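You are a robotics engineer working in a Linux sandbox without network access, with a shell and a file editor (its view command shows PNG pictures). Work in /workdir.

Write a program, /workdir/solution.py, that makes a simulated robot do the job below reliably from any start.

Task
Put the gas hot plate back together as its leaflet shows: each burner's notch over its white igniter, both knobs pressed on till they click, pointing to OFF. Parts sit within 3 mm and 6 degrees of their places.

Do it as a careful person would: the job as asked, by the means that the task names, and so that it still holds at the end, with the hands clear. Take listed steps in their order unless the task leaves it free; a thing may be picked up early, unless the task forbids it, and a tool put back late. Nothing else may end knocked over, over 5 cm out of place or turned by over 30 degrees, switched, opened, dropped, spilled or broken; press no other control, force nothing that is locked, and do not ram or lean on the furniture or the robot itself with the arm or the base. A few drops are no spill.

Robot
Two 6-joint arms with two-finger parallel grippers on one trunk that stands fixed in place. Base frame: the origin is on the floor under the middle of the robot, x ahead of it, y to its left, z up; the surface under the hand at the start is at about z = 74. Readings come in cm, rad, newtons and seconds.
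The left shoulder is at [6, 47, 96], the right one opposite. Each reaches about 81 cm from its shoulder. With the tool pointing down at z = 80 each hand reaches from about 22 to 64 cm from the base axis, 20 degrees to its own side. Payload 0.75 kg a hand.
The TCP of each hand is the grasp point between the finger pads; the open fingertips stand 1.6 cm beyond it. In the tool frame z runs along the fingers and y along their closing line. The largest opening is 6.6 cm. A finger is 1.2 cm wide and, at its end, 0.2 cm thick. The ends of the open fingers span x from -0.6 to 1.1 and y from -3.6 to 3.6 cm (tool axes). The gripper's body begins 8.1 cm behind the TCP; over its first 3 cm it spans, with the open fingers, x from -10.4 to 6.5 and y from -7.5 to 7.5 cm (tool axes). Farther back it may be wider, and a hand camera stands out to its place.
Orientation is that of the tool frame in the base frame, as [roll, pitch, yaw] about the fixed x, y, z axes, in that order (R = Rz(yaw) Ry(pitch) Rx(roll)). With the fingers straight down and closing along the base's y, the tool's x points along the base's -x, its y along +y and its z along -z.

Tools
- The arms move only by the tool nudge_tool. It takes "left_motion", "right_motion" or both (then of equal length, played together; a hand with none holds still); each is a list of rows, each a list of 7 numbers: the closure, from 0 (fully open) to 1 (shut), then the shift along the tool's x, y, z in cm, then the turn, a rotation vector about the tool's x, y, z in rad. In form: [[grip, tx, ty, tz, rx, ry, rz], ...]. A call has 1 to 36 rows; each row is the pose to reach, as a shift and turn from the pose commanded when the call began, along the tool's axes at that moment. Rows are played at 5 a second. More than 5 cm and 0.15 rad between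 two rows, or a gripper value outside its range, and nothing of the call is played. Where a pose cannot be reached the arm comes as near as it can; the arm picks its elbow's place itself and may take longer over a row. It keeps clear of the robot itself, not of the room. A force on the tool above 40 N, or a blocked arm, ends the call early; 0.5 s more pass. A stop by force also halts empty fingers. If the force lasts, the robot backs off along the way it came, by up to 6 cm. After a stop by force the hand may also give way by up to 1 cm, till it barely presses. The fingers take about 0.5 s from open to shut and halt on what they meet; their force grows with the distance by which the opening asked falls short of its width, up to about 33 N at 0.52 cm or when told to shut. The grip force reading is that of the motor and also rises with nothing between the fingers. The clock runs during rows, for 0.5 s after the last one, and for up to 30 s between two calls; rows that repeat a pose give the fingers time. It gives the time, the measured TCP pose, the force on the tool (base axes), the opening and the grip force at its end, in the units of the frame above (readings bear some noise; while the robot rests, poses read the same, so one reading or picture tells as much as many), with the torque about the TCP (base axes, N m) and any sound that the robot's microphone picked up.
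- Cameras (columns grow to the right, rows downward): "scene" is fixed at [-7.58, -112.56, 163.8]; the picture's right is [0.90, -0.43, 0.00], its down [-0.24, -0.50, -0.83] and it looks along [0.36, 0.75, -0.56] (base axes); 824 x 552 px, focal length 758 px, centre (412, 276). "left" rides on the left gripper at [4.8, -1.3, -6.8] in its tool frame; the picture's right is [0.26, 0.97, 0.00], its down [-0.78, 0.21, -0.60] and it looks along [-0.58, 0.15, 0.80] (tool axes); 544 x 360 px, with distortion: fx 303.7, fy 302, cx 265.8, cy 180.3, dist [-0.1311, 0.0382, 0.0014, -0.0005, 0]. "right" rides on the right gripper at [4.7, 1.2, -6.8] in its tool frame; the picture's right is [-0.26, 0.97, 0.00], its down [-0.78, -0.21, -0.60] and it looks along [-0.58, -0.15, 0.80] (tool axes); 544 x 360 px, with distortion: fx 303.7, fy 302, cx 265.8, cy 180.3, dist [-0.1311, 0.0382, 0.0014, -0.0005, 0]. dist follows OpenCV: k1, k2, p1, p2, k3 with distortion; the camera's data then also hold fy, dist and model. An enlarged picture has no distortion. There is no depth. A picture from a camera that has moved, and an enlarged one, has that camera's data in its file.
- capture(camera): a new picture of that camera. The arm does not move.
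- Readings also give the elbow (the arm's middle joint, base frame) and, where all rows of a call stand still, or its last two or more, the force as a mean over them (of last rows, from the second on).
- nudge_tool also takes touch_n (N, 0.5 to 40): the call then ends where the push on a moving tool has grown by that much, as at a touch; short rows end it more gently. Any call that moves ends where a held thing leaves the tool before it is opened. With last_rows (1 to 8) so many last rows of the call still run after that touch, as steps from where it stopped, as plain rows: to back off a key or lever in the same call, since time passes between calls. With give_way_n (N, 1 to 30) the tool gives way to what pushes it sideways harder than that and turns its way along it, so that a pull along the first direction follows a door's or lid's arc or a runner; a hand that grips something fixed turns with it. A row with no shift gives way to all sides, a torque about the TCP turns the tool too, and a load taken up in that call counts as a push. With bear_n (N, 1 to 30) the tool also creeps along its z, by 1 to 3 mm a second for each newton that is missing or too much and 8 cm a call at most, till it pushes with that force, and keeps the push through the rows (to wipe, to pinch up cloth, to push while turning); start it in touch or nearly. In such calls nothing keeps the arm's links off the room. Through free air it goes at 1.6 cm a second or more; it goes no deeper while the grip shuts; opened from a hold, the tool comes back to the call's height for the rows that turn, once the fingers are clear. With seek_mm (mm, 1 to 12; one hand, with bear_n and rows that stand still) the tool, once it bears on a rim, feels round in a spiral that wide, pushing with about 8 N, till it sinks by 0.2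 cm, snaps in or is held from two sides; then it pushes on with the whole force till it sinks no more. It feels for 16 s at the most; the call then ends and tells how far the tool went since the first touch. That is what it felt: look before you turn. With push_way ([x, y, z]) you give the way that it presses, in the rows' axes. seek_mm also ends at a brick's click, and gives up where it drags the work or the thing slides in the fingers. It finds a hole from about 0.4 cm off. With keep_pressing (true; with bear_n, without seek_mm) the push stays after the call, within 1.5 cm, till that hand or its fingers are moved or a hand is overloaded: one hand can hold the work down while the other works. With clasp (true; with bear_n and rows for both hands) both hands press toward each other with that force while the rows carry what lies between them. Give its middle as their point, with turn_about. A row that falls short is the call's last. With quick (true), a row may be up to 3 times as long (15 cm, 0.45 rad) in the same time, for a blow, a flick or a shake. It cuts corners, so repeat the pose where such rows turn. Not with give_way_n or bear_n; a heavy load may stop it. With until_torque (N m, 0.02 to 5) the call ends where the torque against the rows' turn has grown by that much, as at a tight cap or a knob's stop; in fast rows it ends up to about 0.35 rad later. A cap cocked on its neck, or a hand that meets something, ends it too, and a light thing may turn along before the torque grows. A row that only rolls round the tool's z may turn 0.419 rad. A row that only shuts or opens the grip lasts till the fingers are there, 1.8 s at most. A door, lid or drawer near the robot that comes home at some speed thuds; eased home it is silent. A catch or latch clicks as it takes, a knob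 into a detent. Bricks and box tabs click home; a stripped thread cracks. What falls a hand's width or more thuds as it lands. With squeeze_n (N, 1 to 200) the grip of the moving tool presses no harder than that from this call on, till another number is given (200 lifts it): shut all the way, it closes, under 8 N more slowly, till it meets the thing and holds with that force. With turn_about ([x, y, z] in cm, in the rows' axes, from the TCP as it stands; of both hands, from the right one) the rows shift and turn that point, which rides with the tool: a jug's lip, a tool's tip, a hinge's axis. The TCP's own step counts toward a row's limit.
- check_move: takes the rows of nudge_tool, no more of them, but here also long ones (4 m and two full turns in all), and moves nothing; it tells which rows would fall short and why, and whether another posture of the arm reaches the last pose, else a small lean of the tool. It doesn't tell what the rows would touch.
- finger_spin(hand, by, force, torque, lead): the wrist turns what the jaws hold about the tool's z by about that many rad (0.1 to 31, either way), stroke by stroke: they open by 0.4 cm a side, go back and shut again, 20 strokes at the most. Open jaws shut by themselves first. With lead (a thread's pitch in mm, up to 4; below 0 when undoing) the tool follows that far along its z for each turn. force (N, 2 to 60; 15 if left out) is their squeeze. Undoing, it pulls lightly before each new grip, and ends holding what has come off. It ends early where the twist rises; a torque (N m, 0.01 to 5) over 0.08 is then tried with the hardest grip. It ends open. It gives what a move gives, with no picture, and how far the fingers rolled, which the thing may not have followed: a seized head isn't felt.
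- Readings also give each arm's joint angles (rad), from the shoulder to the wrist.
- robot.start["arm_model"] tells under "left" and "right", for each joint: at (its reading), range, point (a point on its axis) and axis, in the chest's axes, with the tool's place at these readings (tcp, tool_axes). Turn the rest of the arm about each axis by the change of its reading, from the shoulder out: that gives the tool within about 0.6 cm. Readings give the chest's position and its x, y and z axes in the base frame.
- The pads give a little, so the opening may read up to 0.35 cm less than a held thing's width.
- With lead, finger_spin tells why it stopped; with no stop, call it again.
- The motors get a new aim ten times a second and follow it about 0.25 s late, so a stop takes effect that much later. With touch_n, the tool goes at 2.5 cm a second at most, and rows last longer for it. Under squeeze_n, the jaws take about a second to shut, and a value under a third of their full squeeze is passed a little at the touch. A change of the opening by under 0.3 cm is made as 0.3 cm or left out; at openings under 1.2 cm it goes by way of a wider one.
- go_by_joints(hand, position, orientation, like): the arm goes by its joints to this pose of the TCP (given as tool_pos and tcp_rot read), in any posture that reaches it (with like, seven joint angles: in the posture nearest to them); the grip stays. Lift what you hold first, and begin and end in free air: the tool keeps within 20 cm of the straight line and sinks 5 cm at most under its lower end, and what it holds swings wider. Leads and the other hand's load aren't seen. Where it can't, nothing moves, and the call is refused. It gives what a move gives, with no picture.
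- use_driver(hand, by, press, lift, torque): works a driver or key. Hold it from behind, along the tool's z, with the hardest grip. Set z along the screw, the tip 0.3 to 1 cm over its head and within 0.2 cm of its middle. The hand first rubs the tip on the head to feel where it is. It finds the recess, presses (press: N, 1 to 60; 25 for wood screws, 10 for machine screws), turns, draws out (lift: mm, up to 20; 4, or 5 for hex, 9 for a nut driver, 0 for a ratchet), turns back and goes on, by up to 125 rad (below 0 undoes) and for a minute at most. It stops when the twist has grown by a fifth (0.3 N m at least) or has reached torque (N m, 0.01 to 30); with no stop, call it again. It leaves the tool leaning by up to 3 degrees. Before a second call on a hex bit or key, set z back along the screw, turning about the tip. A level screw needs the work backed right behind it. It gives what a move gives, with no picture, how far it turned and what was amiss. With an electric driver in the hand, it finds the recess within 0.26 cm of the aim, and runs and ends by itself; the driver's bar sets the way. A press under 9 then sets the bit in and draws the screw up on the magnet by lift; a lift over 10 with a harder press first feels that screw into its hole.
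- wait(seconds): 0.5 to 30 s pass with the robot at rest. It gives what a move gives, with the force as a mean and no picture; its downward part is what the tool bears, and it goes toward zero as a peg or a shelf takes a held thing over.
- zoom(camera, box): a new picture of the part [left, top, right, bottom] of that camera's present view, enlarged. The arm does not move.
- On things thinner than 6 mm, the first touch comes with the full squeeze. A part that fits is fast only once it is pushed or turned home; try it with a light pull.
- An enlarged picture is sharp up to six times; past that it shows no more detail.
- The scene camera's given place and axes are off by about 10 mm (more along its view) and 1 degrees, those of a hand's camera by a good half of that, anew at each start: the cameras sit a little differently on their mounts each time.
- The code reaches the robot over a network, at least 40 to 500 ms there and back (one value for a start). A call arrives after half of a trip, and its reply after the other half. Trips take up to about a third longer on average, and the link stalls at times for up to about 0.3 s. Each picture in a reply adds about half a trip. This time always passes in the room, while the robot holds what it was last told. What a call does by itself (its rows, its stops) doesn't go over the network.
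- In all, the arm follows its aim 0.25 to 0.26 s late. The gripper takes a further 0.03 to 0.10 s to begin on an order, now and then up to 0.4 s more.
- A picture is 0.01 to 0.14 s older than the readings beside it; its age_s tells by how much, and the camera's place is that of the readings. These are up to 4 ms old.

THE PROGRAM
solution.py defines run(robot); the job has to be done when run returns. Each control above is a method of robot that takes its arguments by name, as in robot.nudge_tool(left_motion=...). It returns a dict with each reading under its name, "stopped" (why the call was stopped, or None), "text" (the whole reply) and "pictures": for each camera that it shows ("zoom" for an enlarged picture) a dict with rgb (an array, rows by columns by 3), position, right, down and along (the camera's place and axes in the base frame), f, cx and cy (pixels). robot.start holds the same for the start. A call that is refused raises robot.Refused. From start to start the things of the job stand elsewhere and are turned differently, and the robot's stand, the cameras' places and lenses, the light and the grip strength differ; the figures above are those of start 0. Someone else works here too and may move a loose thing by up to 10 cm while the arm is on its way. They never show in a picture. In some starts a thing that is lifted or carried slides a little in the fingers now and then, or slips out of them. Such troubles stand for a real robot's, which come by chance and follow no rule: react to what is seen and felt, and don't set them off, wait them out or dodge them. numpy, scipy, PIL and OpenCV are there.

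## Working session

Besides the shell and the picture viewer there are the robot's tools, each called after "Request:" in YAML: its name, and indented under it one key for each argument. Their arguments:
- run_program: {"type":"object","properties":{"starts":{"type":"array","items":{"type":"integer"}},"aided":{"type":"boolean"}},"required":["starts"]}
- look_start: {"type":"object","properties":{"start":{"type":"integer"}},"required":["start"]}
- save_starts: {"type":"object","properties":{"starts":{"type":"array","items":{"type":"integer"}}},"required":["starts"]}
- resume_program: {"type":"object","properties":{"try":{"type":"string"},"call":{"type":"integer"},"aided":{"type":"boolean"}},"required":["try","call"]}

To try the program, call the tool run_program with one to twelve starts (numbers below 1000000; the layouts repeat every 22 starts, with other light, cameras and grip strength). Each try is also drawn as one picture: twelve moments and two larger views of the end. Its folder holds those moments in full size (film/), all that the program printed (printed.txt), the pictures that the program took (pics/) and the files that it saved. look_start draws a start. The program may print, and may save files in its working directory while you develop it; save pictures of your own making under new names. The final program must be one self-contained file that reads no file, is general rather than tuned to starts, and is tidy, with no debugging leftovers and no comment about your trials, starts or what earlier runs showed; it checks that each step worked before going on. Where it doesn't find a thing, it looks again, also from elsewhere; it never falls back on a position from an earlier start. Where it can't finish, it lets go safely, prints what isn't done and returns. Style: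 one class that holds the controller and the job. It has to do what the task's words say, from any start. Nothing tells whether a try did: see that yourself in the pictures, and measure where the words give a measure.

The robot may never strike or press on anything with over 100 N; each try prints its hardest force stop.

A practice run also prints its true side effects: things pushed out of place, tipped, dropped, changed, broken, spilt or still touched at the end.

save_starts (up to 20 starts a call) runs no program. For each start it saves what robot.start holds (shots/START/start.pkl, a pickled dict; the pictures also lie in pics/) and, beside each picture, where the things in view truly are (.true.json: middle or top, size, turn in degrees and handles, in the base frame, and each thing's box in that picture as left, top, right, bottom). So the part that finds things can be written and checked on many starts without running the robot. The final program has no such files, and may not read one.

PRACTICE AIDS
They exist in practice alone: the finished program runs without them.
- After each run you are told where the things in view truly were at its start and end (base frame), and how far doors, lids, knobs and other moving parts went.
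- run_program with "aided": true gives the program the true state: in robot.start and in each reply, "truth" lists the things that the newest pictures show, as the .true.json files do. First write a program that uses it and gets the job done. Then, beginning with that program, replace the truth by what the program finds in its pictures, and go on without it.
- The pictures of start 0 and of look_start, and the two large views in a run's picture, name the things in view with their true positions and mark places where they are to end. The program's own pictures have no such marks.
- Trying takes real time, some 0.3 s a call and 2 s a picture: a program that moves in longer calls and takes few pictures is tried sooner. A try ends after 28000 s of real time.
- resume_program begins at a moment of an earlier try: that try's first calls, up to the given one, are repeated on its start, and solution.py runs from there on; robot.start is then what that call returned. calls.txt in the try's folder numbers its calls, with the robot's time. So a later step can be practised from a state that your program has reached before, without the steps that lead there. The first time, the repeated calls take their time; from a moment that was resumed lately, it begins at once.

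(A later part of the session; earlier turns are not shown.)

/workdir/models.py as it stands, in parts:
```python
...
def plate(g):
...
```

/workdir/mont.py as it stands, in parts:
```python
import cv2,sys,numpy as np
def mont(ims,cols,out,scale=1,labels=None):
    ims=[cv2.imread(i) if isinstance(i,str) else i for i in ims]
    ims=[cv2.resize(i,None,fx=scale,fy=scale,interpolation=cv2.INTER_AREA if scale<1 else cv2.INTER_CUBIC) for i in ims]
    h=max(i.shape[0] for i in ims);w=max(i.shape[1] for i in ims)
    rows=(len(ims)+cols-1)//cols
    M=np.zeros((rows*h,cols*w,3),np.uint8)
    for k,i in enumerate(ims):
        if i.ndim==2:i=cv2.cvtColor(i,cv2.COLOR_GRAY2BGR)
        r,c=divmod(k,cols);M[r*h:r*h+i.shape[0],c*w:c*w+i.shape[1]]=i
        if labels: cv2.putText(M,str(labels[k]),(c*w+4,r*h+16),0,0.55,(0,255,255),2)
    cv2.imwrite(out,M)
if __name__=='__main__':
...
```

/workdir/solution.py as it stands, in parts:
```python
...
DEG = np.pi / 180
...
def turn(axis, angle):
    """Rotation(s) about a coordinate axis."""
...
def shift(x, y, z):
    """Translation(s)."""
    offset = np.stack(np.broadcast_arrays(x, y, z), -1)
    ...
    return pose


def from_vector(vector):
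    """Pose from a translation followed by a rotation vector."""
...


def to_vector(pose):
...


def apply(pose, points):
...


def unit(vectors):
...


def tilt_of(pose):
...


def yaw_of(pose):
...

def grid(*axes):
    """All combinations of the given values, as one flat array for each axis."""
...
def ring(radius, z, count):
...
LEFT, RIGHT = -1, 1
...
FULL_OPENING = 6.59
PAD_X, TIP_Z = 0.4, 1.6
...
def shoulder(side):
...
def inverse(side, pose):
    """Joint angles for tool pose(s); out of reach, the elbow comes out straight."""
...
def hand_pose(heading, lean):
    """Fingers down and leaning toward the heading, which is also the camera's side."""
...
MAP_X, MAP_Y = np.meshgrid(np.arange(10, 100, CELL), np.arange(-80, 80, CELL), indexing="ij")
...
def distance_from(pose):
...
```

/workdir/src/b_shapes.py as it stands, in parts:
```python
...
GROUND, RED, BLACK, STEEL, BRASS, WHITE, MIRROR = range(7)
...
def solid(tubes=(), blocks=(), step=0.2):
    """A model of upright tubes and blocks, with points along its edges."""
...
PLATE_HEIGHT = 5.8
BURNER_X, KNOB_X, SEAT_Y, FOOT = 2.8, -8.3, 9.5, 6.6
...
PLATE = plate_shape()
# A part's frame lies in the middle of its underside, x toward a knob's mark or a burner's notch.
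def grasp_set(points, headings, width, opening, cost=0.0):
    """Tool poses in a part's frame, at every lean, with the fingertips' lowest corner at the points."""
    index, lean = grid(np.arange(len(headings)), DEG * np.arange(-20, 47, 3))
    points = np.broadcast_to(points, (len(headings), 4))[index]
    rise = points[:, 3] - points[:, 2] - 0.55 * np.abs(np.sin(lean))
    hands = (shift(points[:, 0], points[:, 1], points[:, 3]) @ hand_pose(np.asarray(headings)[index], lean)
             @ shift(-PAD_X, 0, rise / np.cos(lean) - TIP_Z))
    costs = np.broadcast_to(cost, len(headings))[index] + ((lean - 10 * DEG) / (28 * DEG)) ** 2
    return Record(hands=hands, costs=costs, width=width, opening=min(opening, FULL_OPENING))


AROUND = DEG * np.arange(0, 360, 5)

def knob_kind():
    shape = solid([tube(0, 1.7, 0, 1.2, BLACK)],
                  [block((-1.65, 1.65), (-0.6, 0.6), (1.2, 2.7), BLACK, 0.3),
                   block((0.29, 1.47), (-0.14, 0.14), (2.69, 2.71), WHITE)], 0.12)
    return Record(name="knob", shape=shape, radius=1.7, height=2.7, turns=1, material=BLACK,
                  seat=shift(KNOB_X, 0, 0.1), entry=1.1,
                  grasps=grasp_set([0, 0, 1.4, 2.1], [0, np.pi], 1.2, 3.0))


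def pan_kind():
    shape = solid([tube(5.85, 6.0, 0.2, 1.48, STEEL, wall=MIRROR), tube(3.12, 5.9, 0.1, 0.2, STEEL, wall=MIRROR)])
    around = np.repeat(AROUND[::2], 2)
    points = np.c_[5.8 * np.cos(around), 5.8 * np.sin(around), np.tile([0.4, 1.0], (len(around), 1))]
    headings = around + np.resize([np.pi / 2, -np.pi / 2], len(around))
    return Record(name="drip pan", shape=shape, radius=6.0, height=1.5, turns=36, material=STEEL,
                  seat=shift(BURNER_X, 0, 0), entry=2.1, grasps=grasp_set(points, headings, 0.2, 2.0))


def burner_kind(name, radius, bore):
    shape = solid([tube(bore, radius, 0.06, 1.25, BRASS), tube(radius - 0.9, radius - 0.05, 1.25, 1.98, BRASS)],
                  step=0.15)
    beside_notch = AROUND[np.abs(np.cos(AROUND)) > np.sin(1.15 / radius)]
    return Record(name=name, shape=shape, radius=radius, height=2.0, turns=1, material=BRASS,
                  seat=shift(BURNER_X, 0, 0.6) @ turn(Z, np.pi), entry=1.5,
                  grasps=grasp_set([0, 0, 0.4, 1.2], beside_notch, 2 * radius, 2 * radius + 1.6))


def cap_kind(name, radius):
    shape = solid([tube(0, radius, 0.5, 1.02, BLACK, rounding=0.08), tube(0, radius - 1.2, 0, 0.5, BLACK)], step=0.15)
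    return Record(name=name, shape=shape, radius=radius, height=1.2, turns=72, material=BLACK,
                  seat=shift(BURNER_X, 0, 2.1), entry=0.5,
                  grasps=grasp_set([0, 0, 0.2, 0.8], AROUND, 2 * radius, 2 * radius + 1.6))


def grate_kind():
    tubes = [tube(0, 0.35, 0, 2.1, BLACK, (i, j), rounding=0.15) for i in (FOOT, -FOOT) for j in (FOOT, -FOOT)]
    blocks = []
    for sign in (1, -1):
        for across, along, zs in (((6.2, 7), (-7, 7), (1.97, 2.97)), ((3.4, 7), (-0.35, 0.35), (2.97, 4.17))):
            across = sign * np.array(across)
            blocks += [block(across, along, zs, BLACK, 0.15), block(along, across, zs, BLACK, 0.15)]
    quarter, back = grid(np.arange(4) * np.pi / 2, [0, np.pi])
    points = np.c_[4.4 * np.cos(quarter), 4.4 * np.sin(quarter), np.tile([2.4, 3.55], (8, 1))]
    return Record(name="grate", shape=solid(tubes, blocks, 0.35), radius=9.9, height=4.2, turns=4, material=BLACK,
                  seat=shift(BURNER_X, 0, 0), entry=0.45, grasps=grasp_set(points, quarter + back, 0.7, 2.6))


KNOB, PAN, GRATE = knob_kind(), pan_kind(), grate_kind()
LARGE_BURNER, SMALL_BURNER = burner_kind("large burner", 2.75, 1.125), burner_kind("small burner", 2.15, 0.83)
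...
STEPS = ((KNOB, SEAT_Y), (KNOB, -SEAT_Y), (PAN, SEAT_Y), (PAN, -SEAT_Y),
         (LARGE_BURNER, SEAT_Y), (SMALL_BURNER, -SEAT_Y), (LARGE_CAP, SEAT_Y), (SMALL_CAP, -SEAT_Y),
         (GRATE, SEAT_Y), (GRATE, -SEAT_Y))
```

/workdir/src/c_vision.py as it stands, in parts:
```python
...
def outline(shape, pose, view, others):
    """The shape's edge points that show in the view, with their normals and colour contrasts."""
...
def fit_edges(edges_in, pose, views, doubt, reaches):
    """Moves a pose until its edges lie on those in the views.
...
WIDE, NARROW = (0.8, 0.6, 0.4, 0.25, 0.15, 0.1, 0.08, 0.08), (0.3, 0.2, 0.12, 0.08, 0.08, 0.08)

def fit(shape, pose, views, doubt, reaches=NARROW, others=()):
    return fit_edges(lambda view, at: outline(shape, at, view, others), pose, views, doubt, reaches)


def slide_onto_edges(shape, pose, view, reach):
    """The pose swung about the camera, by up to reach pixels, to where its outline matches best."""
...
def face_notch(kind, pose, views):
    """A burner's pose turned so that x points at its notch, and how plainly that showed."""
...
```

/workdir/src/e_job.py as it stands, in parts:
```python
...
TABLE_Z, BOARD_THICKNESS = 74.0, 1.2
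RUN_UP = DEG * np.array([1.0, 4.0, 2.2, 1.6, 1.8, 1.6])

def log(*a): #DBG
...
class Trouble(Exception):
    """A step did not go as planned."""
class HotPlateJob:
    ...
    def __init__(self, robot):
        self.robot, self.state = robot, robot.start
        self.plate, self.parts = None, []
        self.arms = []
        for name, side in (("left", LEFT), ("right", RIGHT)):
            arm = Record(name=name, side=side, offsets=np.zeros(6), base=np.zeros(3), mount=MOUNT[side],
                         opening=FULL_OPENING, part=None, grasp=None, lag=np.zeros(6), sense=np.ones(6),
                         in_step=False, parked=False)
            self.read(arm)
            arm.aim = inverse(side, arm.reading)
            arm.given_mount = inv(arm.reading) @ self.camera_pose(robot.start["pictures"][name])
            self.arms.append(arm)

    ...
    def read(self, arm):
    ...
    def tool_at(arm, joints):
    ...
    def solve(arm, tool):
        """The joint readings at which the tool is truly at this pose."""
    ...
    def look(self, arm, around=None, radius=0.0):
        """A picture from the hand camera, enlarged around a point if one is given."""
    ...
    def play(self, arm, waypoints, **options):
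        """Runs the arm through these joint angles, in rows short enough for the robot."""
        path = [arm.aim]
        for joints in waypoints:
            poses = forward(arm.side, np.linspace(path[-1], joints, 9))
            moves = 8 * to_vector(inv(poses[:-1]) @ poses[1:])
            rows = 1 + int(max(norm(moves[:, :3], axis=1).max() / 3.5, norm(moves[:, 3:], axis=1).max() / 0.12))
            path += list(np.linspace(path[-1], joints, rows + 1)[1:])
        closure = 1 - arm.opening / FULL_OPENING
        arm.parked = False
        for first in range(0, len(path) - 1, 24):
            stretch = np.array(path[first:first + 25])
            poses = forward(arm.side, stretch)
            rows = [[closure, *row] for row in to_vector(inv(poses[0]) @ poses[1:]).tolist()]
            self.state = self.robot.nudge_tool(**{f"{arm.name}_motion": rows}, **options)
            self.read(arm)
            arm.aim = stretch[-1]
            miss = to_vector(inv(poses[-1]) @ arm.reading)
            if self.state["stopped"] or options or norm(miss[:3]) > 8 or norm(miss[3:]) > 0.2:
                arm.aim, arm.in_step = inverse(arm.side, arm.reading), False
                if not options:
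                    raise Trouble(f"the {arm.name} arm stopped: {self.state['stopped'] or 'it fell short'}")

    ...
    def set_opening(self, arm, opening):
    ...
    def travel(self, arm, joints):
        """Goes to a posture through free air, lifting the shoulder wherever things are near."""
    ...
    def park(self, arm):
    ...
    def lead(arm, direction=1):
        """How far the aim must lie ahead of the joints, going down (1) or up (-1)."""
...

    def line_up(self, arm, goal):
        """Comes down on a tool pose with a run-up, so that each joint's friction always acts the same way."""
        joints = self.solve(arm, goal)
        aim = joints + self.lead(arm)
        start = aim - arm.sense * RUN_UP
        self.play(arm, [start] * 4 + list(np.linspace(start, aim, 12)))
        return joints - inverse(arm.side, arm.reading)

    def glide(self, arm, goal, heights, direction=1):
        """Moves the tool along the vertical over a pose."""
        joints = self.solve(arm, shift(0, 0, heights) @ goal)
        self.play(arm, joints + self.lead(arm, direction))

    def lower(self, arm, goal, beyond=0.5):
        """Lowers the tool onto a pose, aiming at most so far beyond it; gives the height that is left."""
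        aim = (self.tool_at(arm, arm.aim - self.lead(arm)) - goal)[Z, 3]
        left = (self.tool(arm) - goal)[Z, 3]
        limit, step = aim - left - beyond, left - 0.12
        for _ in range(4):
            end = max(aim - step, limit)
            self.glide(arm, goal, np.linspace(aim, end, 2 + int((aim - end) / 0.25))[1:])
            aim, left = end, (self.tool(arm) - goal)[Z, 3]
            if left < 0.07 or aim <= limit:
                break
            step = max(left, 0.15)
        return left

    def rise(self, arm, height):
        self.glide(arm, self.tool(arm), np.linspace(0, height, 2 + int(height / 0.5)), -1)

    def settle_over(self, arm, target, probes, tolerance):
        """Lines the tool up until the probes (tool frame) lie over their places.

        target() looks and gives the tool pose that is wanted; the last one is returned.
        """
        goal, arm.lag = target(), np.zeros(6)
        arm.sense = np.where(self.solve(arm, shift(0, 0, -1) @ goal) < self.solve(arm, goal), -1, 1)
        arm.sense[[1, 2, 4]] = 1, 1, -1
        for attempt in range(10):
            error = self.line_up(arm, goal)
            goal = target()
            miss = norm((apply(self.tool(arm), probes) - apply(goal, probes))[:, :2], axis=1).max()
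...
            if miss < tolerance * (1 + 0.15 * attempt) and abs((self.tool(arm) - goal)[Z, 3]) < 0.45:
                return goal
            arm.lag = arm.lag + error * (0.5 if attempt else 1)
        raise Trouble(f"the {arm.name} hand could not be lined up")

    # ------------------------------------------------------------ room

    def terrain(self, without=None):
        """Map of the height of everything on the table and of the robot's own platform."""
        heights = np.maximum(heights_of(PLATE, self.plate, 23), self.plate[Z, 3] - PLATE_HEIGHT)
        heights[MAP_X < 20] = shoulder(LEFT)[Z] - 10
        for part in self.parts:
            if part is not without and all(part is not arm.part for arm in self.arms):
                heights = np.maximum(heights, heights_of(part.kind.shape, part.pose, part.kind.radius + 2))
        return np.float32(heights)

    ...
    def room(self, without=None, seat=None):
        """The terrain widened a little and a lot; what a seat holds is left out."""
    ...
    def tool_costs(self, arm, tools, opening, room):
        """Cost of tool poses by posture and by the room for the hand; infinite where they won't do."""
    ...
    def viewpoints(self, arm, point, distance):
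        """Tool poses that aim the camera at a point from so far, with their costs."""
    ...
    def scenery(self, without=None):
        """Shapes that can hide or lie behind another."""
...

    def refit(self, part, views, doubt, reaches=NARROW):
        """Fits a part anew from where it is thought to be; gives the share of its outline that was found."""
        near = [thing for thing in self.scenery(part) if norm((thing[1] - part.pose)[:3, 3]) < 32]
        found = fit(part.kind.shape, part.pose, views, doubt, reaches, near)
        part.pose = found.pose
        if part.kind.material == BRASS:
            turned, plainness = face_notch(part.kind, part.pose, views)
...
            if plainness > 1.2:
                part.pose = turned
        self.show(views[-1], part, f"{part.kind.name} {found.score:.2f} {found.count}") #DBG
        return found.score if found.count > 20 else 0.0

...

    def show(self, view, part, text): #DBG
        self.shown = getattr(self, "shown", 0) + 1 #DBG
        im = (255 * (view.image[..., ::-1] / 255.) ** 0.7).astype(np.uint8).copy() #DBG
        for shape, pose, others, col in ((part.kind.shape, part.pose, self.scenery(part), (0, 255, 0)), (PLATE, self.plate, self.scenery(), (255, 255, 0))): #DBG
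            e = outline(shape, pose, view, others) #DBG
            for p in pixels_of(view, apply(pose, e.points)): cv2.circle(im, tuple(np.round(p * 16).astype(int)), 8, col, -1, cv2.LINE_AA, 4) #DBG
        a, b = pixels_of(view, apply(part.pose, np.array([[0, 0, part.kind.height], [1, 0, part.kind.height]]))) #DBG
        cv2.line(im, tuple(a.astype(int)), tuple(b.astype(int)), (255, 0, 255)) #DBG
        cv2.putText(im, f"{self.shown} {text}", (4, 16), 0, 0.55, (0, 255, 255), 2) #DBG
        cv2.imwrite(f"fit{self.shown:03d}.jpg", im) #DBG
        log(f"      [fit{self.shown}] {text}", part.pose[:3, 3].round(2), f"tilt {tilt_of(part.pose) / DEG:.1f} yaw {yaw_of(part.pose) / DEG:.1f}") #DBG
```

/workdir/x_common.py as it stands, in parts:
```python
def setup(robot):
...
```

View /workdir/v/a.png

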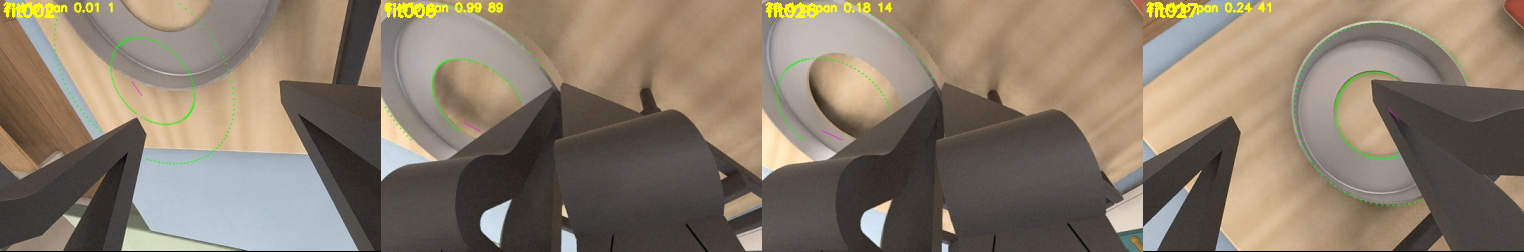

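```bash
cd /workdir && python - <<'E'
p='src/b_shapes.py'; s=open(p).read()
a=s.index("def grasp_set"); b=s.index("AROUND = ")
s=s[:a]+'''def grasp_set(holds, depth, width, opening, cost=0.0):
    """Tool poses at every lean for holds whose y is the closing line; the fingertips go so deep below them."""
    index, lean = grid(np.arange(len(holds)), DEG * np.arange(-20, 47, 3))
    beyond = (np.broadcast_to(depth, len(holds))[index] - 0.55 * np.abs(np.sin(lean))) / np.cos(lean)
    hands = holds[index] @ hand_pose(0, lean) @ shift(-PAD_X, 0, beyond - TIP_Z)
    costs = np.broadcast_to(cost, len(holds))[index] + ((lean - 10 * DEG) / (28 * DEG)) ** 2
    return Record(hands=hands, costs=costs, width=width, opening=min(opening, FULL_OPENING))


'''+s[b:]
s=s.replace("grasp_set([0, 0, 1.4, 2.1], [0, np.pi], 1.2, 3.0)","grasp_set(shift(0, 0, 2.1) @ turn(Z, [0, np.pi]), 0.7, 1.2, 3.0)")
a=s.index("    around = np.repeat(AROUND[::2], 2)"); b=s.index("def burner_kind")
s=s[:a]+'''    around, sign = grid(AROUND[::2], [1, -1])
    wall = turn(Z, around) @ shift(5.76, 0, 1.0) @ turn(Y, 14 * DEG) @ turn(Z, sign * np.pi / 2)
    return Record(name="drip pan", shape=shape, radius=6.0, height=1.5, turns=36, material=STEEL,
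                  seat=shift(BURNER_X, 0, 0), entry=2.1, grasps=grasp_set(wall, 0.6, 0.2, 1.6))


'''+s[b:]
s=s.replace("grasp_set([0, 0, 0.4, 1.2], beside_notch, 2 * radius, 2 * radius + 1.6)","grasp_set(shift(0, 0, 1.2) @ turn(Z, beside_notch), 0.8, 2 * radius, 2 * radius + 1.6)")
s=s.replace("grasp_set([0, 0, 0.2, 0.8], AROUND, 2 * radius, 2 * radius + 1.6)","grasp_set(shift(0, 0, 0.8) @ turn(Z, AROUND), 0.6, 2 * radius, 2 * radius + 1.6)").replace("turns=72","turns=24")
a=s.index("    quarter, back = grid("); b=s.index("KNOB, PAN, GRATE = ")
s=s[:a]+'''    quarter, along, back = grid(np.arange(4) * np.pi / 2, [-4.6, -3.2, -1.8, 1.8, 3.2, 4.6], [0, np.pi])
    bars = turn(Z, quarter) @ shift(along, FOOT, 2.6) @ turn(Z, back)
    return Record(name="grate", shape=solid(tubes, blocks, 0.35), radius=9.9, height=4.2, turns=4, material=BLACK,
                  seat=shift(BURNER_X, 0, 0), entry=0.45, grasps=grasp_set(bars, 0.85, 0.8, 2.4, along ** 2 / 6))


'''+s[b:]
open(p,'w').write(s)

p='src/c_vision.py'; s=open(p).read()
s=s.replace('''def fit(shape, pose, views, doubt, reaches=NARROW, others=()):
    return fit_edges(lambda view, at: outline(shape, at, view, others), pose, views, doubt, reaches)
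''','''def fit(shape, pose, views, doubt, reaches=NARROW, others=(), pivot=np.eye(4)):
    """Fits a shape among others; the doubt holds at the pivot, a frame fixed to the shape."""
    def edges_in(view, at):
        edges = outline(shape, at @ inv(pivot), view, others)
        return Record(points=apply(inv(pivot), edges.points), normals=edges.normals @ pivot[:3, :3], mix=edges.mix)

    found = fit_edges(edges_in, pose @ pivot, views, doubt, reaches)
    found.pose = found.pose @ inv(pivot)
    return found
''')
open(p,'w').write(s)

p='src/e_job.py'; s=open(p).read()
a=s.index("    def line_up(self"); b=s.index("    # ------------------------------------------------------------ room")
s=s[:a]+'''    def line_up(self, arm, goal):
        """Comes down on a tool pose with a run-up, so that each joint's friction always acts the same way."""
        joints = self.solve(arm, goal)
        aim = joints + self.lead(arm)
        start = aim - arm.sense * RUN_UP
        self.play(arm, [start] * 4 + list(np.linspace(start, aim, 12)))
        return joints - inverse(arm.side, arm.reading)

    def glide(self, arm, goal, heights, direction=1):
        """Moves the tool along its way of approach, to these heights over a pose."""
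        joints = self.solve(arm, shift(*np.outer(arm.up, heights)) @ goal)
        self.play(arm, joints + self.lead(arm, direction))

    def height_over(self, arm, goal):
        return (self.tool(arm) - goal)[:3, 3] @ arm.up

    def lower(self, arm, goal, beyond=0.5):
        """Lowers the tool onto a pose, aiming at most so far beyond it; gives the height that is left."""
        aim = (self.tool_at(arm, arm.aim - self.lead(arm)) - goal)[:3, 3] @ arm.up
        left = self.height_over(arm, goal)
        limit, step = aim - left - beyond, left - 0.12
        for _ in range(5):
            end = max(aim - step, limit)
            self.glide(arm, goal, np.linspace(aim, end, 2 + int((aim - end) / 0.25))[1:])
            aim, left = end, self.height_over(arm, goal)
            log("      lower", round(aim, 2), (self.tool(arm) - goal)[:3, 3].round(2), self.state[arm.name + "_ft_force"]) #DBG
            if left < 0.07 or aim <= limit:
                break
            step = max(left, 0.2)
        return left

    def rise(self, arm, height):
        self.glide(arm, self.tool(arm), np.linspace(0, height, 2 + int(height / 0.5)), -1)

    def relax(self, arm):
        """Takes the push out of the joints without moving them."""
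        self.play(arm, [inverse(arm.side, arm.reading) + self.lead(arm, 0)])

    def settle_over(self, arm, target, probes, tolerance):
        """Lines the tool up until the probes (tool frame) lie over their places.

        target() looks and gives the tool pose that is wanted; the last one is returned.
        """
        goal, arm.lag = target(), np.zeros(6)
        arm.sense = np.where(self.solve(arm, shift(*-arm.up) @ goal) < self.solve(arm, goal), -1, 1)
        arm.sense[[1, 2, 4]] = 1, 1, -1
        for attempt in range(10):
            error = self.line_up(arm, goal)
            goal = target()
            miss = norm(np.cross(apply(self.tool(arm), probes) - apply(goal, probes), arm.up), axis=1).max()
            log(f"      settle {attempt} miss {miss:.2f} err", np.round(error / DEG, 2)) #DBG
            if miss < tolerance * (1 + 0.15 * attempt) and abs(self.height_over(arm, goal)) < 0.45:
                return goal
            arm.lag = arm.lag + error * (0.4 if attempt else 0.7)
        raise Trouble(f"the {arm.name} hand could not be lined up")

'''+s[b:]
s=s.replace("lag=np.zeros(6), sense=np.ones(6),\n                         in_step","lag=np.zeros(6), sense=np.ones(6),\n                         up=np.eye(3)[Z], in_step")
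s=s.replace('''        heights[MAP_X < 20] = shoulder(LEFT)[Z] - 10
''','''        if without is not None and tilt_of(without.pose) > 10 * DEG:
            near, (up, origin) = distance_from(without.pose) < 6, without.pose[:3, 2:].T
            underside = origin[Z] - ((MAP_X - origin[X]) * up[X] + (MAP_Y - origin[Y]) * up[Y]) / up[Z]
            near &= heights < self.plate[Z, 3] - PLATE_HEIGHT + 0.1
            heights[near] = np.clip(underside, heights - BOARD_THICKNESS, heights)[near]
        heights[MAP_X < 20] = shoulder(LEFT)[Z] - 10
''')
a=s.index("    def refit(self"); b=s.index("    def show(self")
s=s[:a]+'''    def refit(self, part, views, guesses, doubt, pivot=np.eye(4)):
        """Fits a part from each guess (pose, reaches) in turn until one holds; gives the score."""
        near = [thing for thing in self.scenery(part) if norm((thing[1] - part.pose)[:3, 3]) < 32]
        fits = []
        for pose, reaches in guesses:
            fits.append(fit(part.kind.shape, pose, views, doubt, reaches, near, pivot))
            fits[-1].score *= min(fits[-1].count / 25, 1)
            if fits[-1].score > 0.8:
                break
        found = max(fits, key=lambda result: result.score)
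        if found.score > SEEN:
            part.pose = found.pose
            if part.kind.material == BRASS:
                turned, plainness = face_notch(part.kind, part.pose, views)
                log(f"      notch {yaw_of(inv(part.pose) @ turned) / DEG:.1f} plain {plainness:.2f}") #DBG
                if plainness > 1.2:
                    part.pose = turned
        self.show(views[-1], part, f"{part.kind.name} {found.score:.2f} {found.count} n{len(fits)}") #DBG
        return found.score

    def track(self, part, view, doubt):
        def guesses():
            yield part.pose, NARROW
            yield part.pose, WIDE
            yield slide_onto_edges(part.kind.shape, part.pose, view, 60), WIDE

        return self.refit(part, [view], guesses(), doubt)

    def plate_in(self, view):
        """The plate as this view shows it, which takes out what is left of the arm's errors nearby."""
        for reaches in (NARROW, WIDE):
            found = fit(PLATE, self.plate, [view], [0.12] * 3 + [0.003] * 3, reaches, self.scenery())
            log(f"      plate {found.score:.2f} {found.count}", to_vector(inv(self.plate) @ found.pose).round(3)) #DBG
            if found.score > 0.5 and found.count > 40:
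                return found.pose
        return self.plate

    def measure_held(self, arm, view):
        """Learns how the part lies in the fingers."""
        part, tool = arm.part, self.tool(arm)
        pivot = arm.planned @ PAD
        slip = to_vector(inv(PAD) @ inv(arm.grasp) @ pivot) * [1, 0, 1, 1, 1, 1]
        tries = [(0, 0, 0), (0, 0, .15), (0, 0, -.15), (0, .2, 0), (0, -.2, 0), (.2, 0, 0), (-.2, 0, 0)]
        poses = [tool @ PAD @ from_vector(slip + [0, 0, 0, *angles]) @ inv(pivot) for angles in tries]
        part.pose = poses[0]
        score = self.refit(part, [view], [(poses[0], NARROW)] + [(pose, WIDE) for pose in poses],
                           [0.2, 0.04, 0.2, 0.03, 0.06, 0.06], pivot)
        arm.grasp = inv(part.pose) @ tool
        log(f"      held {score:.2f} width {arm.width}", to_vector(inv(PAD) @ inv(arm.grasp) @ pivot).round(3)) #DBG
        return score

    def study(self, part):
        """Looks closely at a loose part from two sides."""
        centre = apply(part.pose, np.array([[0, 0, part.kind.height / 2]]))[0]
        arm = min(self.arms, key=lambda arm: norm(centre - shoulder(arm.side)))
        tools, costs = self.viewpoints(arm, centre, 17 + part.kind.radius)
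        sights = unit(apply(tools, arm.mount[None, :3, 3])[:, 0] - centre)
        first = (costs + 8 * (1 - sights[:, Z])).argmin()
        second = (costs + 6 * np.abs(norm(sights - sights[first], axis=1) - 0.6)).argmin()
        views = []
        for tool in tools[[first, second]]:
            self.travel(arm, self.solve(arm, tool))
            views.append(self.look(arm, centre, part.kind.radius + 2))
        return self.refit(part, views, [(part.pose, WIDE)], [1, 1, 1, 0.3, 0.3, 0.3])

    # ------------------------------------------------------------ handling

    def pick(self, arm, part, grasp):
        """Takes a part with the tool at this pose in its frame, and lifts it."""
        kind = part.kind
        hover = kind.height + 1.0 - min(grasp[Z, 3] - TIP_Z, 1)
        arm.up = part.pose[:3, Z] if tilt_of(part.pose) > 10 * DEG else np.eye(3)[Z]

        def target():
            view = self.look(arm, part.pose[:3, 3] + [0, 0, kind.height / 2], kind.radius + 1.5)
            if self.track(part, view, [0.3, 0.3, 0.15, 0.02, 0.02, 0.03]) < SEEN:
                raise Trouble(f"the {kind.name} is no longer where it lay")
            return shift(*hover * arm.up) @ part.pose @ grasp

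        self.travel(arm, self.solve(arm, shift(*(hover + 1.5) * arm.up) @ part.pose @ grasp))
        goal = shift(*-hover * arm.up) @ self.settle_over(arm, target, PAD[None, :3, 3], 0.14)
        self.set_opening(arm, kind.grasps.opening)
        left = self.lower(arm, goal)
        log("   at grasp", to_vector(inv(goal) @ self.tool(arm)).round(3), round(left, 2)) #DBG
        arm.planned, arm.grasp = grasp, inv(part.pose) @ self.tool(arm)
        self.set_opening(arm, 0)
        arm.part, arm.up = part, np.eye(3)[Z]
        log("   width", arm.width) #DBG
        self.rise(arm, 3)
        self.measure_held(arm, self.look(arm))

    def hold_over(self, arm, seat):
        """Lines the held part up just over a seat (plate frame); gives the tool pose that seats it."""
        kind = arm.part.kind
        hover = kind.entry + 0.7

        def target():
            view = self.look(arm)
            self.measure_held(arm, view)
            return shift(0, 0, hover) @ self.plate_in(view) @ seat @ arm.grasp

        probes = ring(kind.radius if kind.turns <= 4 else 0, 0, 4)
        self.travel(arm, self.solve(arm, shift(0, 0, hover + 1.5) @ self.plate @ seat @ arm.grasp))
        return shift(0, 0, -hover) @ self.settle_over(arm, target, apply(inv(arm.grasp), probes), 0.07)

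    def press(self, arm, forces):
        """Pushes the held part straight down, by aiming each soft joint as far ahead as that force bends it."""
        joints = inverse(arm.side, arm.reading)
        middle = inv(arm.grasp)[None, :3, 3]
        levers = (apply(self.tool_at(arm, joints), middle)
                  - apply(self.tool_at(arm, joints + 1e-4 * np.eye(6)), middle))[:, 0, Z] / 1e-4
        self.play(arm, joints + self.lead(arm) + np.outer(forces, levers / STIFFNESS))

    def release(self, arm):
        part = arm.part
        part.pose = self.tool(arm) @ inv(arm.grasp)
        self.relax(arm)
        self.set_opening(arm, part.kind.grasps.opening)
        arm.part = None
        self.rise(arm, part.kind.height + 1.5)
        self.set_opening(arm, FULL_OPENING)

    def seat_error(self, arm, part, seat):
        view = self.look(arm)
        score = self.track(part, view, [0.3] * 3 + [0.06] * 3)
        return to_vector(inv(self.plate_in(view) @ seat) @ part.pose), score

    def direct_plan(self, part, seat):
        kind, plans = part.kind, []
        seats = seat @ turn(Z, np.arange(kind.turns) * 2 * np.pi / kind.turns)
        here, there = self.room(part), self.room(part, self.plate @ seat)
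        for arm in self.arms:
            grasps = kind.grasps
            costs = grasps.costs + self.tool_costs(arm, part.pose @ grasps.hands, grasps.opening, here)
            costs = costs + self.tool_costs(arm, (self.plate @ seats)[:, None] @ grasps.hands, grasps.opening, there)
            k, g = np.unravel_index(costs.argmin(), costs.shape)
            plans.append((costs[k, g], arm, grasps.hands[g], seats[k]))
        return min(plans, key=lambda plan: plan[0])

'''+s[b:]
s=s.replace("RUN_UP = DEG","SEEN = 0.5\nPAD = shift(PAD_X, 0, 1.0)\nSTIFFNESS = 100.0 * np.array([43, 265, 227, 10, 37, 10])\nRUN_UP = DEG")
s=s.replace('''            arm.aim = stretch[-1]
''','''            arm.aim = stretch[-1]
            self.__dict__.setdefault("rec", []).append((arm.side, arm.aim, inverse(arm.side, arm.reading), self.state[arm.name + "_ft_force"], self.state[arm.name + "_torque"], arm.in_step)) #DBG
''')
open(p,'w').write(s)
E
cat >> x_common.py <<'E'


def true_of(job, part):
    r = job.robot.capture(camera="scene")
    c = apply(part.pose, np.array([[0, 0, part.kind.height / 2]]))[0]
    t = min([t for t in r["truth"] if part.kind.name.split()[-1] in t["name"].split()[-1]], key=lambda t: norm(np.array(t["centre"]) - c), default=None)
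    return t and (t["centre"], t["yaw"], t["tilt"])


def sounds(job):
    return [l[:160] for l in job.state["text"].split("\n") if not l.startswith(("left_", "right_", "chest", "time", "truth"))][:3]
E
cat > x1.py <<'E'


def run(robot):
    import pickle
    job = setup(robot)
    for kind, y in STEPS:
        part = min([p for p in job.parts if p.kind is kind and not hasattr(p, "done")], key=lambda p: -y * p.pose[Y, 3])
        part.done = True
        seat = shift(0, y, 0) @ kind.seat
        log("==", kind.name, y)
        job.study(part)
        cost, arm, grasp, seat = job.direct_plan(part, seat)
        print(f"== {kind.name} {y} cost {cost:.1f} {arm.name} lean {np.arcsin(grasp[2, 0]) / DEG:.0f}", end=" ")
        if not np.isfinite(cost): print(); continue
        try:
            job.pick(arm, part, grasp)
            goal = job.hold_over(arm, seat)
            log("   TRUE hover", true_of(job, part), (job.tool(arm) - goal)[:3, 3].round(2))
            left = job.lower(arm, goal, 0.8)
            print(f"left {left:.2f}", end=" ")
            log("   TRUE lowered", true_of(job, part), sounds(job))
            if kind is KNOB:
                for f in (5, 10, 15, 20, 25, 30):
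                    job.press(arm, np.linspace(f - 5, f, 3)[1:])
                    log("   press", f, to_vector(job.tool(arm) @ inv(arm.grasp) @ inv(goal @ inv(arm.grasp)))[3:].round(3), (job.tool(arm) - goal)[:3, 3].round(2), job.state[arm.name + "_ft_force"], sounds(job))
                    if "lick" in job.state["text"]:
                        print("click", f, end=" "); break
            job.release(arm)
            e, score = job.seat_error(arm, part, seat)
            print("err", e[:3].round(2), (e[3:] / DEG).round(0), round(score, 2))
            log("   TRUE end", true_of(job, part))
        except Trouble as t:
            print("TROUBLE", t)
            job.set_opening(arm, FULL_OPENING); arm.part = None; job.rise(arm, 4)
    for arm in job.arms: job.park(arm)
    pickle.dump(job.rec, open("rec.pkl", "wb"))
E
cat src/*.py x_common.py x1.py > solution.py; python -c "import solution"
```

```text
(no output)
```

Request:
run_program:
  starts: [18]
  aided: true

```text
start 18: the program ran to its end; ended at 1389 s after 489 calls; force stops 1, the hardest at 40 N; side effects: none; picture: runs/019_start18/film.png
truly, at the start (base frame, cm): gas hot plate middle [56.0, -7.1, 79.1], turned -91.0 degrees; drip pan middle [39.8, 29.9, 75.9], turned 81.0 degrees; large burner middle [34.2, 10.8, 76.2], turned 164.0 degrees; large burner cap middle [37.8, 3.1, 75.8], turned -91.0 degrees; burner grate middle [58.0, 30.6, 77.3], turned 107.0 degrees; drip pan middle [36.6, -37.8, 75.9], turned 179.0 degrees; small burner middle [33.1, -26.1, 76.2], turned -139.0 degrees; small burner cap middle [39.3, -18.3, 75.8], turned 180.0 degrees; burner grate middle [58.5, -45.5, 77.3], turned -162.0 degrees; burner knob middle [50.2, 17.6, 76.5],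 turned -135.0 degrees; burner knob middle [52.8, -32.0, 76.5], turned 60.0 degrees; hot plate board middle [49.7, -7.0, 74.6], turned -91.0 degrees
truly, at the end (base frame, cm): gas hot plate middle [56.0, -7.1, 79.1], turned -91.0 degrees; drip pan middle [58.1, 2.4, 81.5], turned -73.0 degrees; large burner middle [34.2, 10.8, 76.2], turned 164.0 degrees; large burner cap middle [37.8, 3.1, 75.8], turned -90.0 degrees; burner grate middle [58.0, 30.6, 77.3], turned 107.0 degrees; drip pan middle [57.9, -16.7, 81.5], turned 38.0 degrees; small burner middle [57.8, -16.6, 82.4], turned -91.0 degrees; small burner cap middle [57.9, -16.5, 83.4], turned -118.0 degrees; burner grate middle [62.8, -29.6, 80.2], turned 147.0 degrees; burner knob middle [38.6, 8.2, 76.5], turned -37.0 degrees; burner knob middle [50.2, -16.1, 82.1], turned -94.0 degrees
== knob 9.5 cost 1.6 left lean 19 TROUBLE the left hand could not be lined up
== knob -9.5 cost 0.4 right lean 4 left 0.61 err [0.15 0.21 0.41] [ 2. -0. -1.] 0.27
== drip pan 9.5 cost 1.1 left lean 18 TROUBLE the left hand could not be lined up
== drip pan -9.5 cost 0.6 right lean 13 left 0.09 err [0.12 0.01 0.  ] [ 0. -0. -0.] 0.91
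== large burner 9.5 cost inf left lean -20 
== small burner -9.5 cost 1.8 right lean 28 left -0.03 err [ 0.06 -0.   -0.  ] [-0.  1. -0.] 0.53
== large cap 9.5 cost inf left lean -20 
== small cap -9.5 cost 0.9 right lean 19 left -0.10 err [-0.11 -0.03 -0.12] [-0.  0.  0.] 0.95
== grate 9.5 cost inf left lean -20 
== grate -9.5 cost 0.9 right lean 13 TROUBLE the right arm stopped: stopped in row 24 (right hand): the force on the tool passed its limit at 40 N (the readings are from after the stop); the commanded pose is now the measured one
```

```bash
cd /workdir && grep -v "plate view" runs/019_start18/log.txt | awk '/== knob 9.5/,/== drip pan 9.5/' | grep -v "fit[0-9]" | cut -c1-170 | head -110
```

```text
== knob 9.5
      settle 0 miss 0.36 err [ 0.04  0.19  0.43 -0.26 -0.29  0.22]
      settle 1 miss 0.34 err [ 0.07 -0.09  0.3  -0.12 -0.25  0.22]
      settle 2 miss 0.29 err [ 0.06  0.01  0.09 -0.28 -0.05  0.37]
      settle 3 miss 0.22 err [-0.11 -0.19  0.14  0.18 -0.2  -0.24]
      settle 4 miss 0.29 err [-0.05  0.11  0.01  0.17 -0.03 -0.3 ]
      settle 5 miss 0.28 err [-0.07  0.05 -0.    0.09  0.25 -0.04]
      settle 6 miss 0.33 err [-0.    0.08 -0.06  0.17 -0.   -0.09]
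      settle 7 miss 0.33 err [ 0.02  0.11 -0.12  0.02  0.15 -0.04]
      settle 8 miss 0.29 err [ 0.06  0.01  0.04  0.02 -0.04  0.14]
      lower 0.26 [-0.08 -0.03  0.2 ] [3.1, -1.1, 6.0]
      lower 0.05 [-0.12 -0.02 -0.01] [3.3, -2.1, 4.9]
   at grasp [-0.068  0.101 -0.018 -0.003  0.    -0.001] -0.01
   width 1.09
      held 0.60 width 1.09 [ 0.186 -0.024  0.013 -0.178  0.004  0.024]
      held 0.66 width 1.08 [ 0.189  0.012  0.031 -0.181  0.003  0.16 ]
      plate 0.91 135 [0.02  0.016 0.035 0.    0.    0.001]
      held 0.68 width 1.08 [ 0.191  0.009  0.03  -0.183  0.002  0.159]
      plate 0.95 136 [-0.003 -0.011  0.034  0.     0.     0.001]
      settle 0 miss 0.41 err [ 0.07 -0.92  1.55 -0.39 -1.16  0.02]
      held 0.68 width 1.08 [ 0.19   0.008  0.032 -0.184  0.002  0.16 ]
      plate 0.94 129 [-0.005 -0.005  0.039  0.     0.     0.001]
      settle 1 miss 0.35 err [ 0.06  0.73 -1.53  0.01  1.14 -0.33]
      held 0.69 width 1.08 [ 0.189  0.008  0.033 -0.185  0.002  0.16 ]
      plate 0.95 130 [ 0.003 -0.002  0.012  0.001  0.     0.   ]
      settle 2 miss 0.37 err [ 0.02  0.2  -0.09  0.28  0.09  0.08]
      held 0.68 width 1.08 [ 0.19   0.006  0.034 -0.185  0.003  0.161]
      plate 0.95 135 [0.011 0.019 0.03  0.    0.    0.   ]
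      settle 3 miss 0.33 err [-0.04  0.8  -1.2  -0.    0.7  -0.32]
      held 0.66 width 1.08 [ 0.191  0.005  0.031 -0.185  0.002  0.162]
      plate 0.92 130 [0.007 0.013 0.032 0.    0.    0.001]
      settle 4 miss 0.35 err [-0.01  0.09 -0.05 -0.07 -0.01  0.2 ]
      held 0.68 width 1.08 [ 0.188  0.007  0.035 -0.186  0.003  0.162]
      plate 0.94 131 [ 0.015  0.02  -0.007  0.     0.     0.001]
      settle 5 miss 0.36 err [ 0.11  0.56 -0.71 -0.16  0.46 -0.15]
      held 0.66 width 1.08 [ 0.189  0.005  0.032 -0.185  0.004  0.162]
      plate 0.95 127 [0.023 0.002 0.061 0.    0.    0.001]
      settle 6 miss 0.33 err [-0.02 -0.52  1.01  0.22 -0.39  0.21]
      held 0.69 width 1.08 [ 0.188  0.006  0.033 -0.185  0.004  0.162]
      plate 0.94 133 [-0.006 -0.004  0.024  0.     0.     0.   ]
      settle 7 miss 0.44 err [ 0.   -0.52  0.73 -0.09 -0.72  0.27]
      held 0.69 width 1.08 [ 0.188  0.005  0.034 -0.185  0.005  0.163]
      plate 0.93 128 [0.001 0.016 0.035 0.    0.    0.   ]
      settle 8 miss 0.34 err [ 0.05 -0.03  0.29 -0.04 -0.22  0.16]
      held 0.69 width 1.08 [ 0.191  0.004  0.029 -0.184  0.004  0.163]
      plate 0.95 133 [0.013 0.001 0.042 0.    0.    0.   ]
      settle 9 miss 0.26 err [-0.09 -0.07  0.33 -0.   -0.14  0.1 ]
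== knob -9.5
      settle 0 miss 0.18 err [-0.01  0.06  0.42 -0.   -0.27 -0.27]
      settle 1 miss 0.09 err [-0.01  0.28 -0.36  0.01  0.21  0.07]
      lower 0.19 [-0.1   0.08  0.24] [0.3, 0.2, 4.4]
      lower -0.05 [-0.06  0.08 -0.  ] [1.7, -0.1, 4.8]
   at grasp [ 0.092  0.042  0.011  0.002 -0.001 -0.006] -0.0
   width 1.09
      held 0.96 width 1.09 [-0.154  0.024 -0.03   0.004 -0.007 -0.004]
      held 0.02 width 1.09 [-0.154  0.    -0.03   0.004 -0.007 -0.004]
      plate 0.91 157 [ 0.022  0.037  0.014 -0.001 -0.    -0.001]
      held 0.02 width 1.09 [-0.154 -0.    -0.03   0.004 -0.007 -0.004]
      plate 0.88 161 [ 0.008  0.032 -0.001 -0.001 -0.    -0.001]
      settle 0 miss 0.11 err [ 0.02  0.19  0.25  0.24 -0.13 -0.29]
      held 0.01 width 1.09 [-0.154  0.    -0.03   0.004 -0.007 -0.004]
      plate 0.89 154 [ 0.021  0.03   0.024 -0.001 -0.    -0.001]
      settle 1 miss 0.16 err [ 0.01  0.03 -0.06  0.12 -0.01  0.12]
      held 0.01 width 1.08 [-0.154 -0.    -0.03   0.004 -0.007 -0.004]
      plate 0.88 153 [ 0.     0.038  0.009 -0.    -0.    -0.001]
      settle 2 miss 0.11 err [-0.01  0.13 -0.12  0.15  0.01 -0.2 ]
      held 0.01 width 1.08 [-0.154  0.    -0.03   0.004 -0.007 -0.004]
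      plate 0.86 149 [ 0.024  0.024  0.009 -0.    -0.    -0.001]
      settle 3 miss 0.18 err [ 0.01 -0.05 -0.   -0.12 -0.03  0.12]
      held 0.02 width 1.08 [-0.154  0.    -0.03   0.004 -0.007 -0.004]
      plate 0.87 152 [ 0.019  0.014  0.035 -0.    -0.    -0.001]
      settle 4 miss 0.14 err [ 0.01 -0.13 -0.03 -0.07  0.05 -0.03]
      held 0.00 width 1.08 [-0.154  0.    -0.03   0.004 -0.007 -0.004]
      plate 0.86 150 [ 0.009  0.03   0.018 -0.    -0.    -0.001]
      settle 5 miss 0.17 err [-0.05  0.   -0.03  0.01  0.01  0.1 ]
      held 0.01 width 1.08 [-0.154  0.    -0.03   0.004 -0.007 -0.004]
      plate 0.87 151 [ 0.013  0.03   0.014 -0.    -0.    -0.001]
      settle 6 miss 0.13 err [-0.02 -0.08  0.09  0.14 -0.06  0.08]
   TRUE hover ([47.6, -16.5, 84.6], -91.0, 70) [-0.11  0.05  1.74]
      lower 0.19 [0.12 0.07 0.7 ] [4.2, 2.6, 10.2]
      lower -0.52 [0.28 0.16 0.64] [1.8, 1.2, 15.9]
      lower -0.73 [0.33 0.19 0.61] [6.3, 3.0, 19.5]
   TRUE lowered ([47.9, -16.3, 83.5], -91.0, 71) ["right joints allow a turn about the tool's z of: [5.411, -0.524]"]
   press 5 [ 0.01  -0.018 -0.001] [0.34 0.2  0.62] [9.9, 5.8, 11.7] ["right joints allow a turn about the tool's z of: [5.411, -0.524]"]
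   press 10 [ 0.012 -0.019 -0.001] [0.35 0.19 0.61] [-1.2, -3.6, 12.5] ["right joints allow a turn about the tool's z of: [5.411, -0.524]"]
   press 15 [ 0.015 -0.019 -0.002] [0.35 0.18 0.61] [15.5, 10.1, 20.6] ["right joints allow a turn about the tool's z of: [5.411, -0.524]"]
   press 20 [ 0.02  -0.015 -0.005] [0.36 0.16 0.61] [18.5, 11.8, 24.5] ["right joints allow a turn about the tool's z of: [5.411, -0.524]"]
   press 25 [ 0.026 -0.012 -0.012] [0.36 0.15 0.59] [13.0, 6.3, 27.2] ["right joints allow a turn about the tool's z of: [5.411, -0.524]"]
   press 30 [ 0.033 -0.002 -0.02 ] [0.14 0.1  0.41] [12.1, 6.5, 27.4] ["right joints allow a turn about the tool's z of: [5.411, -0.524]"]
      plate 0.75 200 [ 0.001  0.008  0.01  -0.    -0.    -0.001]
   TRUE end ([50.4, -16.1, 82.1], -96.0, 0)
== drip pan 9.5
```

```bash
cd /workdir && grep "fit[0-9]" runs/019_start18/log.txt | awk '{printf "%s %s %s %s | ", $1,$2,$3,$4}' | cut -c1-1100; python mont.py v/a.png 3 0.9 runs/019_start18/fit{002,005,012,013,027,028}.jpg
```

```text
[fit1] knob 0.91 184 | [fit2] knob 0.91 101 | [fit3] knob 0.93 102 | [fit4] knob 0.92 106 | [fit5] knob 0.92 106 | [fit6] knob 0.92 105 | [fit7] knob 0.89 102 | [fit8] knob 0.91 105 | [fit9] knob 0.91 103 | [fit10] knob 0.90 103 | [fit11] knob 0.91 103 | [fit12] knob 0.60 47 | [fit13] knob 0.66 51 | [fit14] knob 0.68 52 | [fit15] knob 0.68 52 | [fit16] knob 0.69 53 | [fit17] knob 0.68 52 | [fit18] knob 0.66 51 | [fit19] knob 0.68 52 | [fit20] knob 0.66 51 | [fit21] knob 0.69 53 | [fit22] knob 0.69 53 | [fit23] knob 0.69 53 | [fit24] knob 0.72 140 | [fit25] knob 0.88 99 | [fit26] knob 0.89 102 | [fit27] knob 0.86 99 | [fit28] knob 0.96 64 | [fit29] knob 0.02 5 | [fit30] knob 0.02 6 | [fit31] knob 0.01 4 | [fit32] knob 0.01 3 | [fit33] knob 0.01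 3 | [fit34] knob 0.02 5 | [fit35] knob 0.00 2 | [fit36] knob 0.01 4 | [fit37] knob 0.27 28 | [fit38] drip pan 0.95 | [fit39] drip pan 0.94 | [fit40] drip pan 0.92 | [fit41] drip pan 0.91 | [fit42] drip pan 0.68 | [fit43] drip pan 0.84 | [fit44] drip pan 0.78 | [fit45] drip pan 0.64 | [fit46] drip pan 0.66 | [fit47] drip pan 0.66 | [fit48] drip 
```

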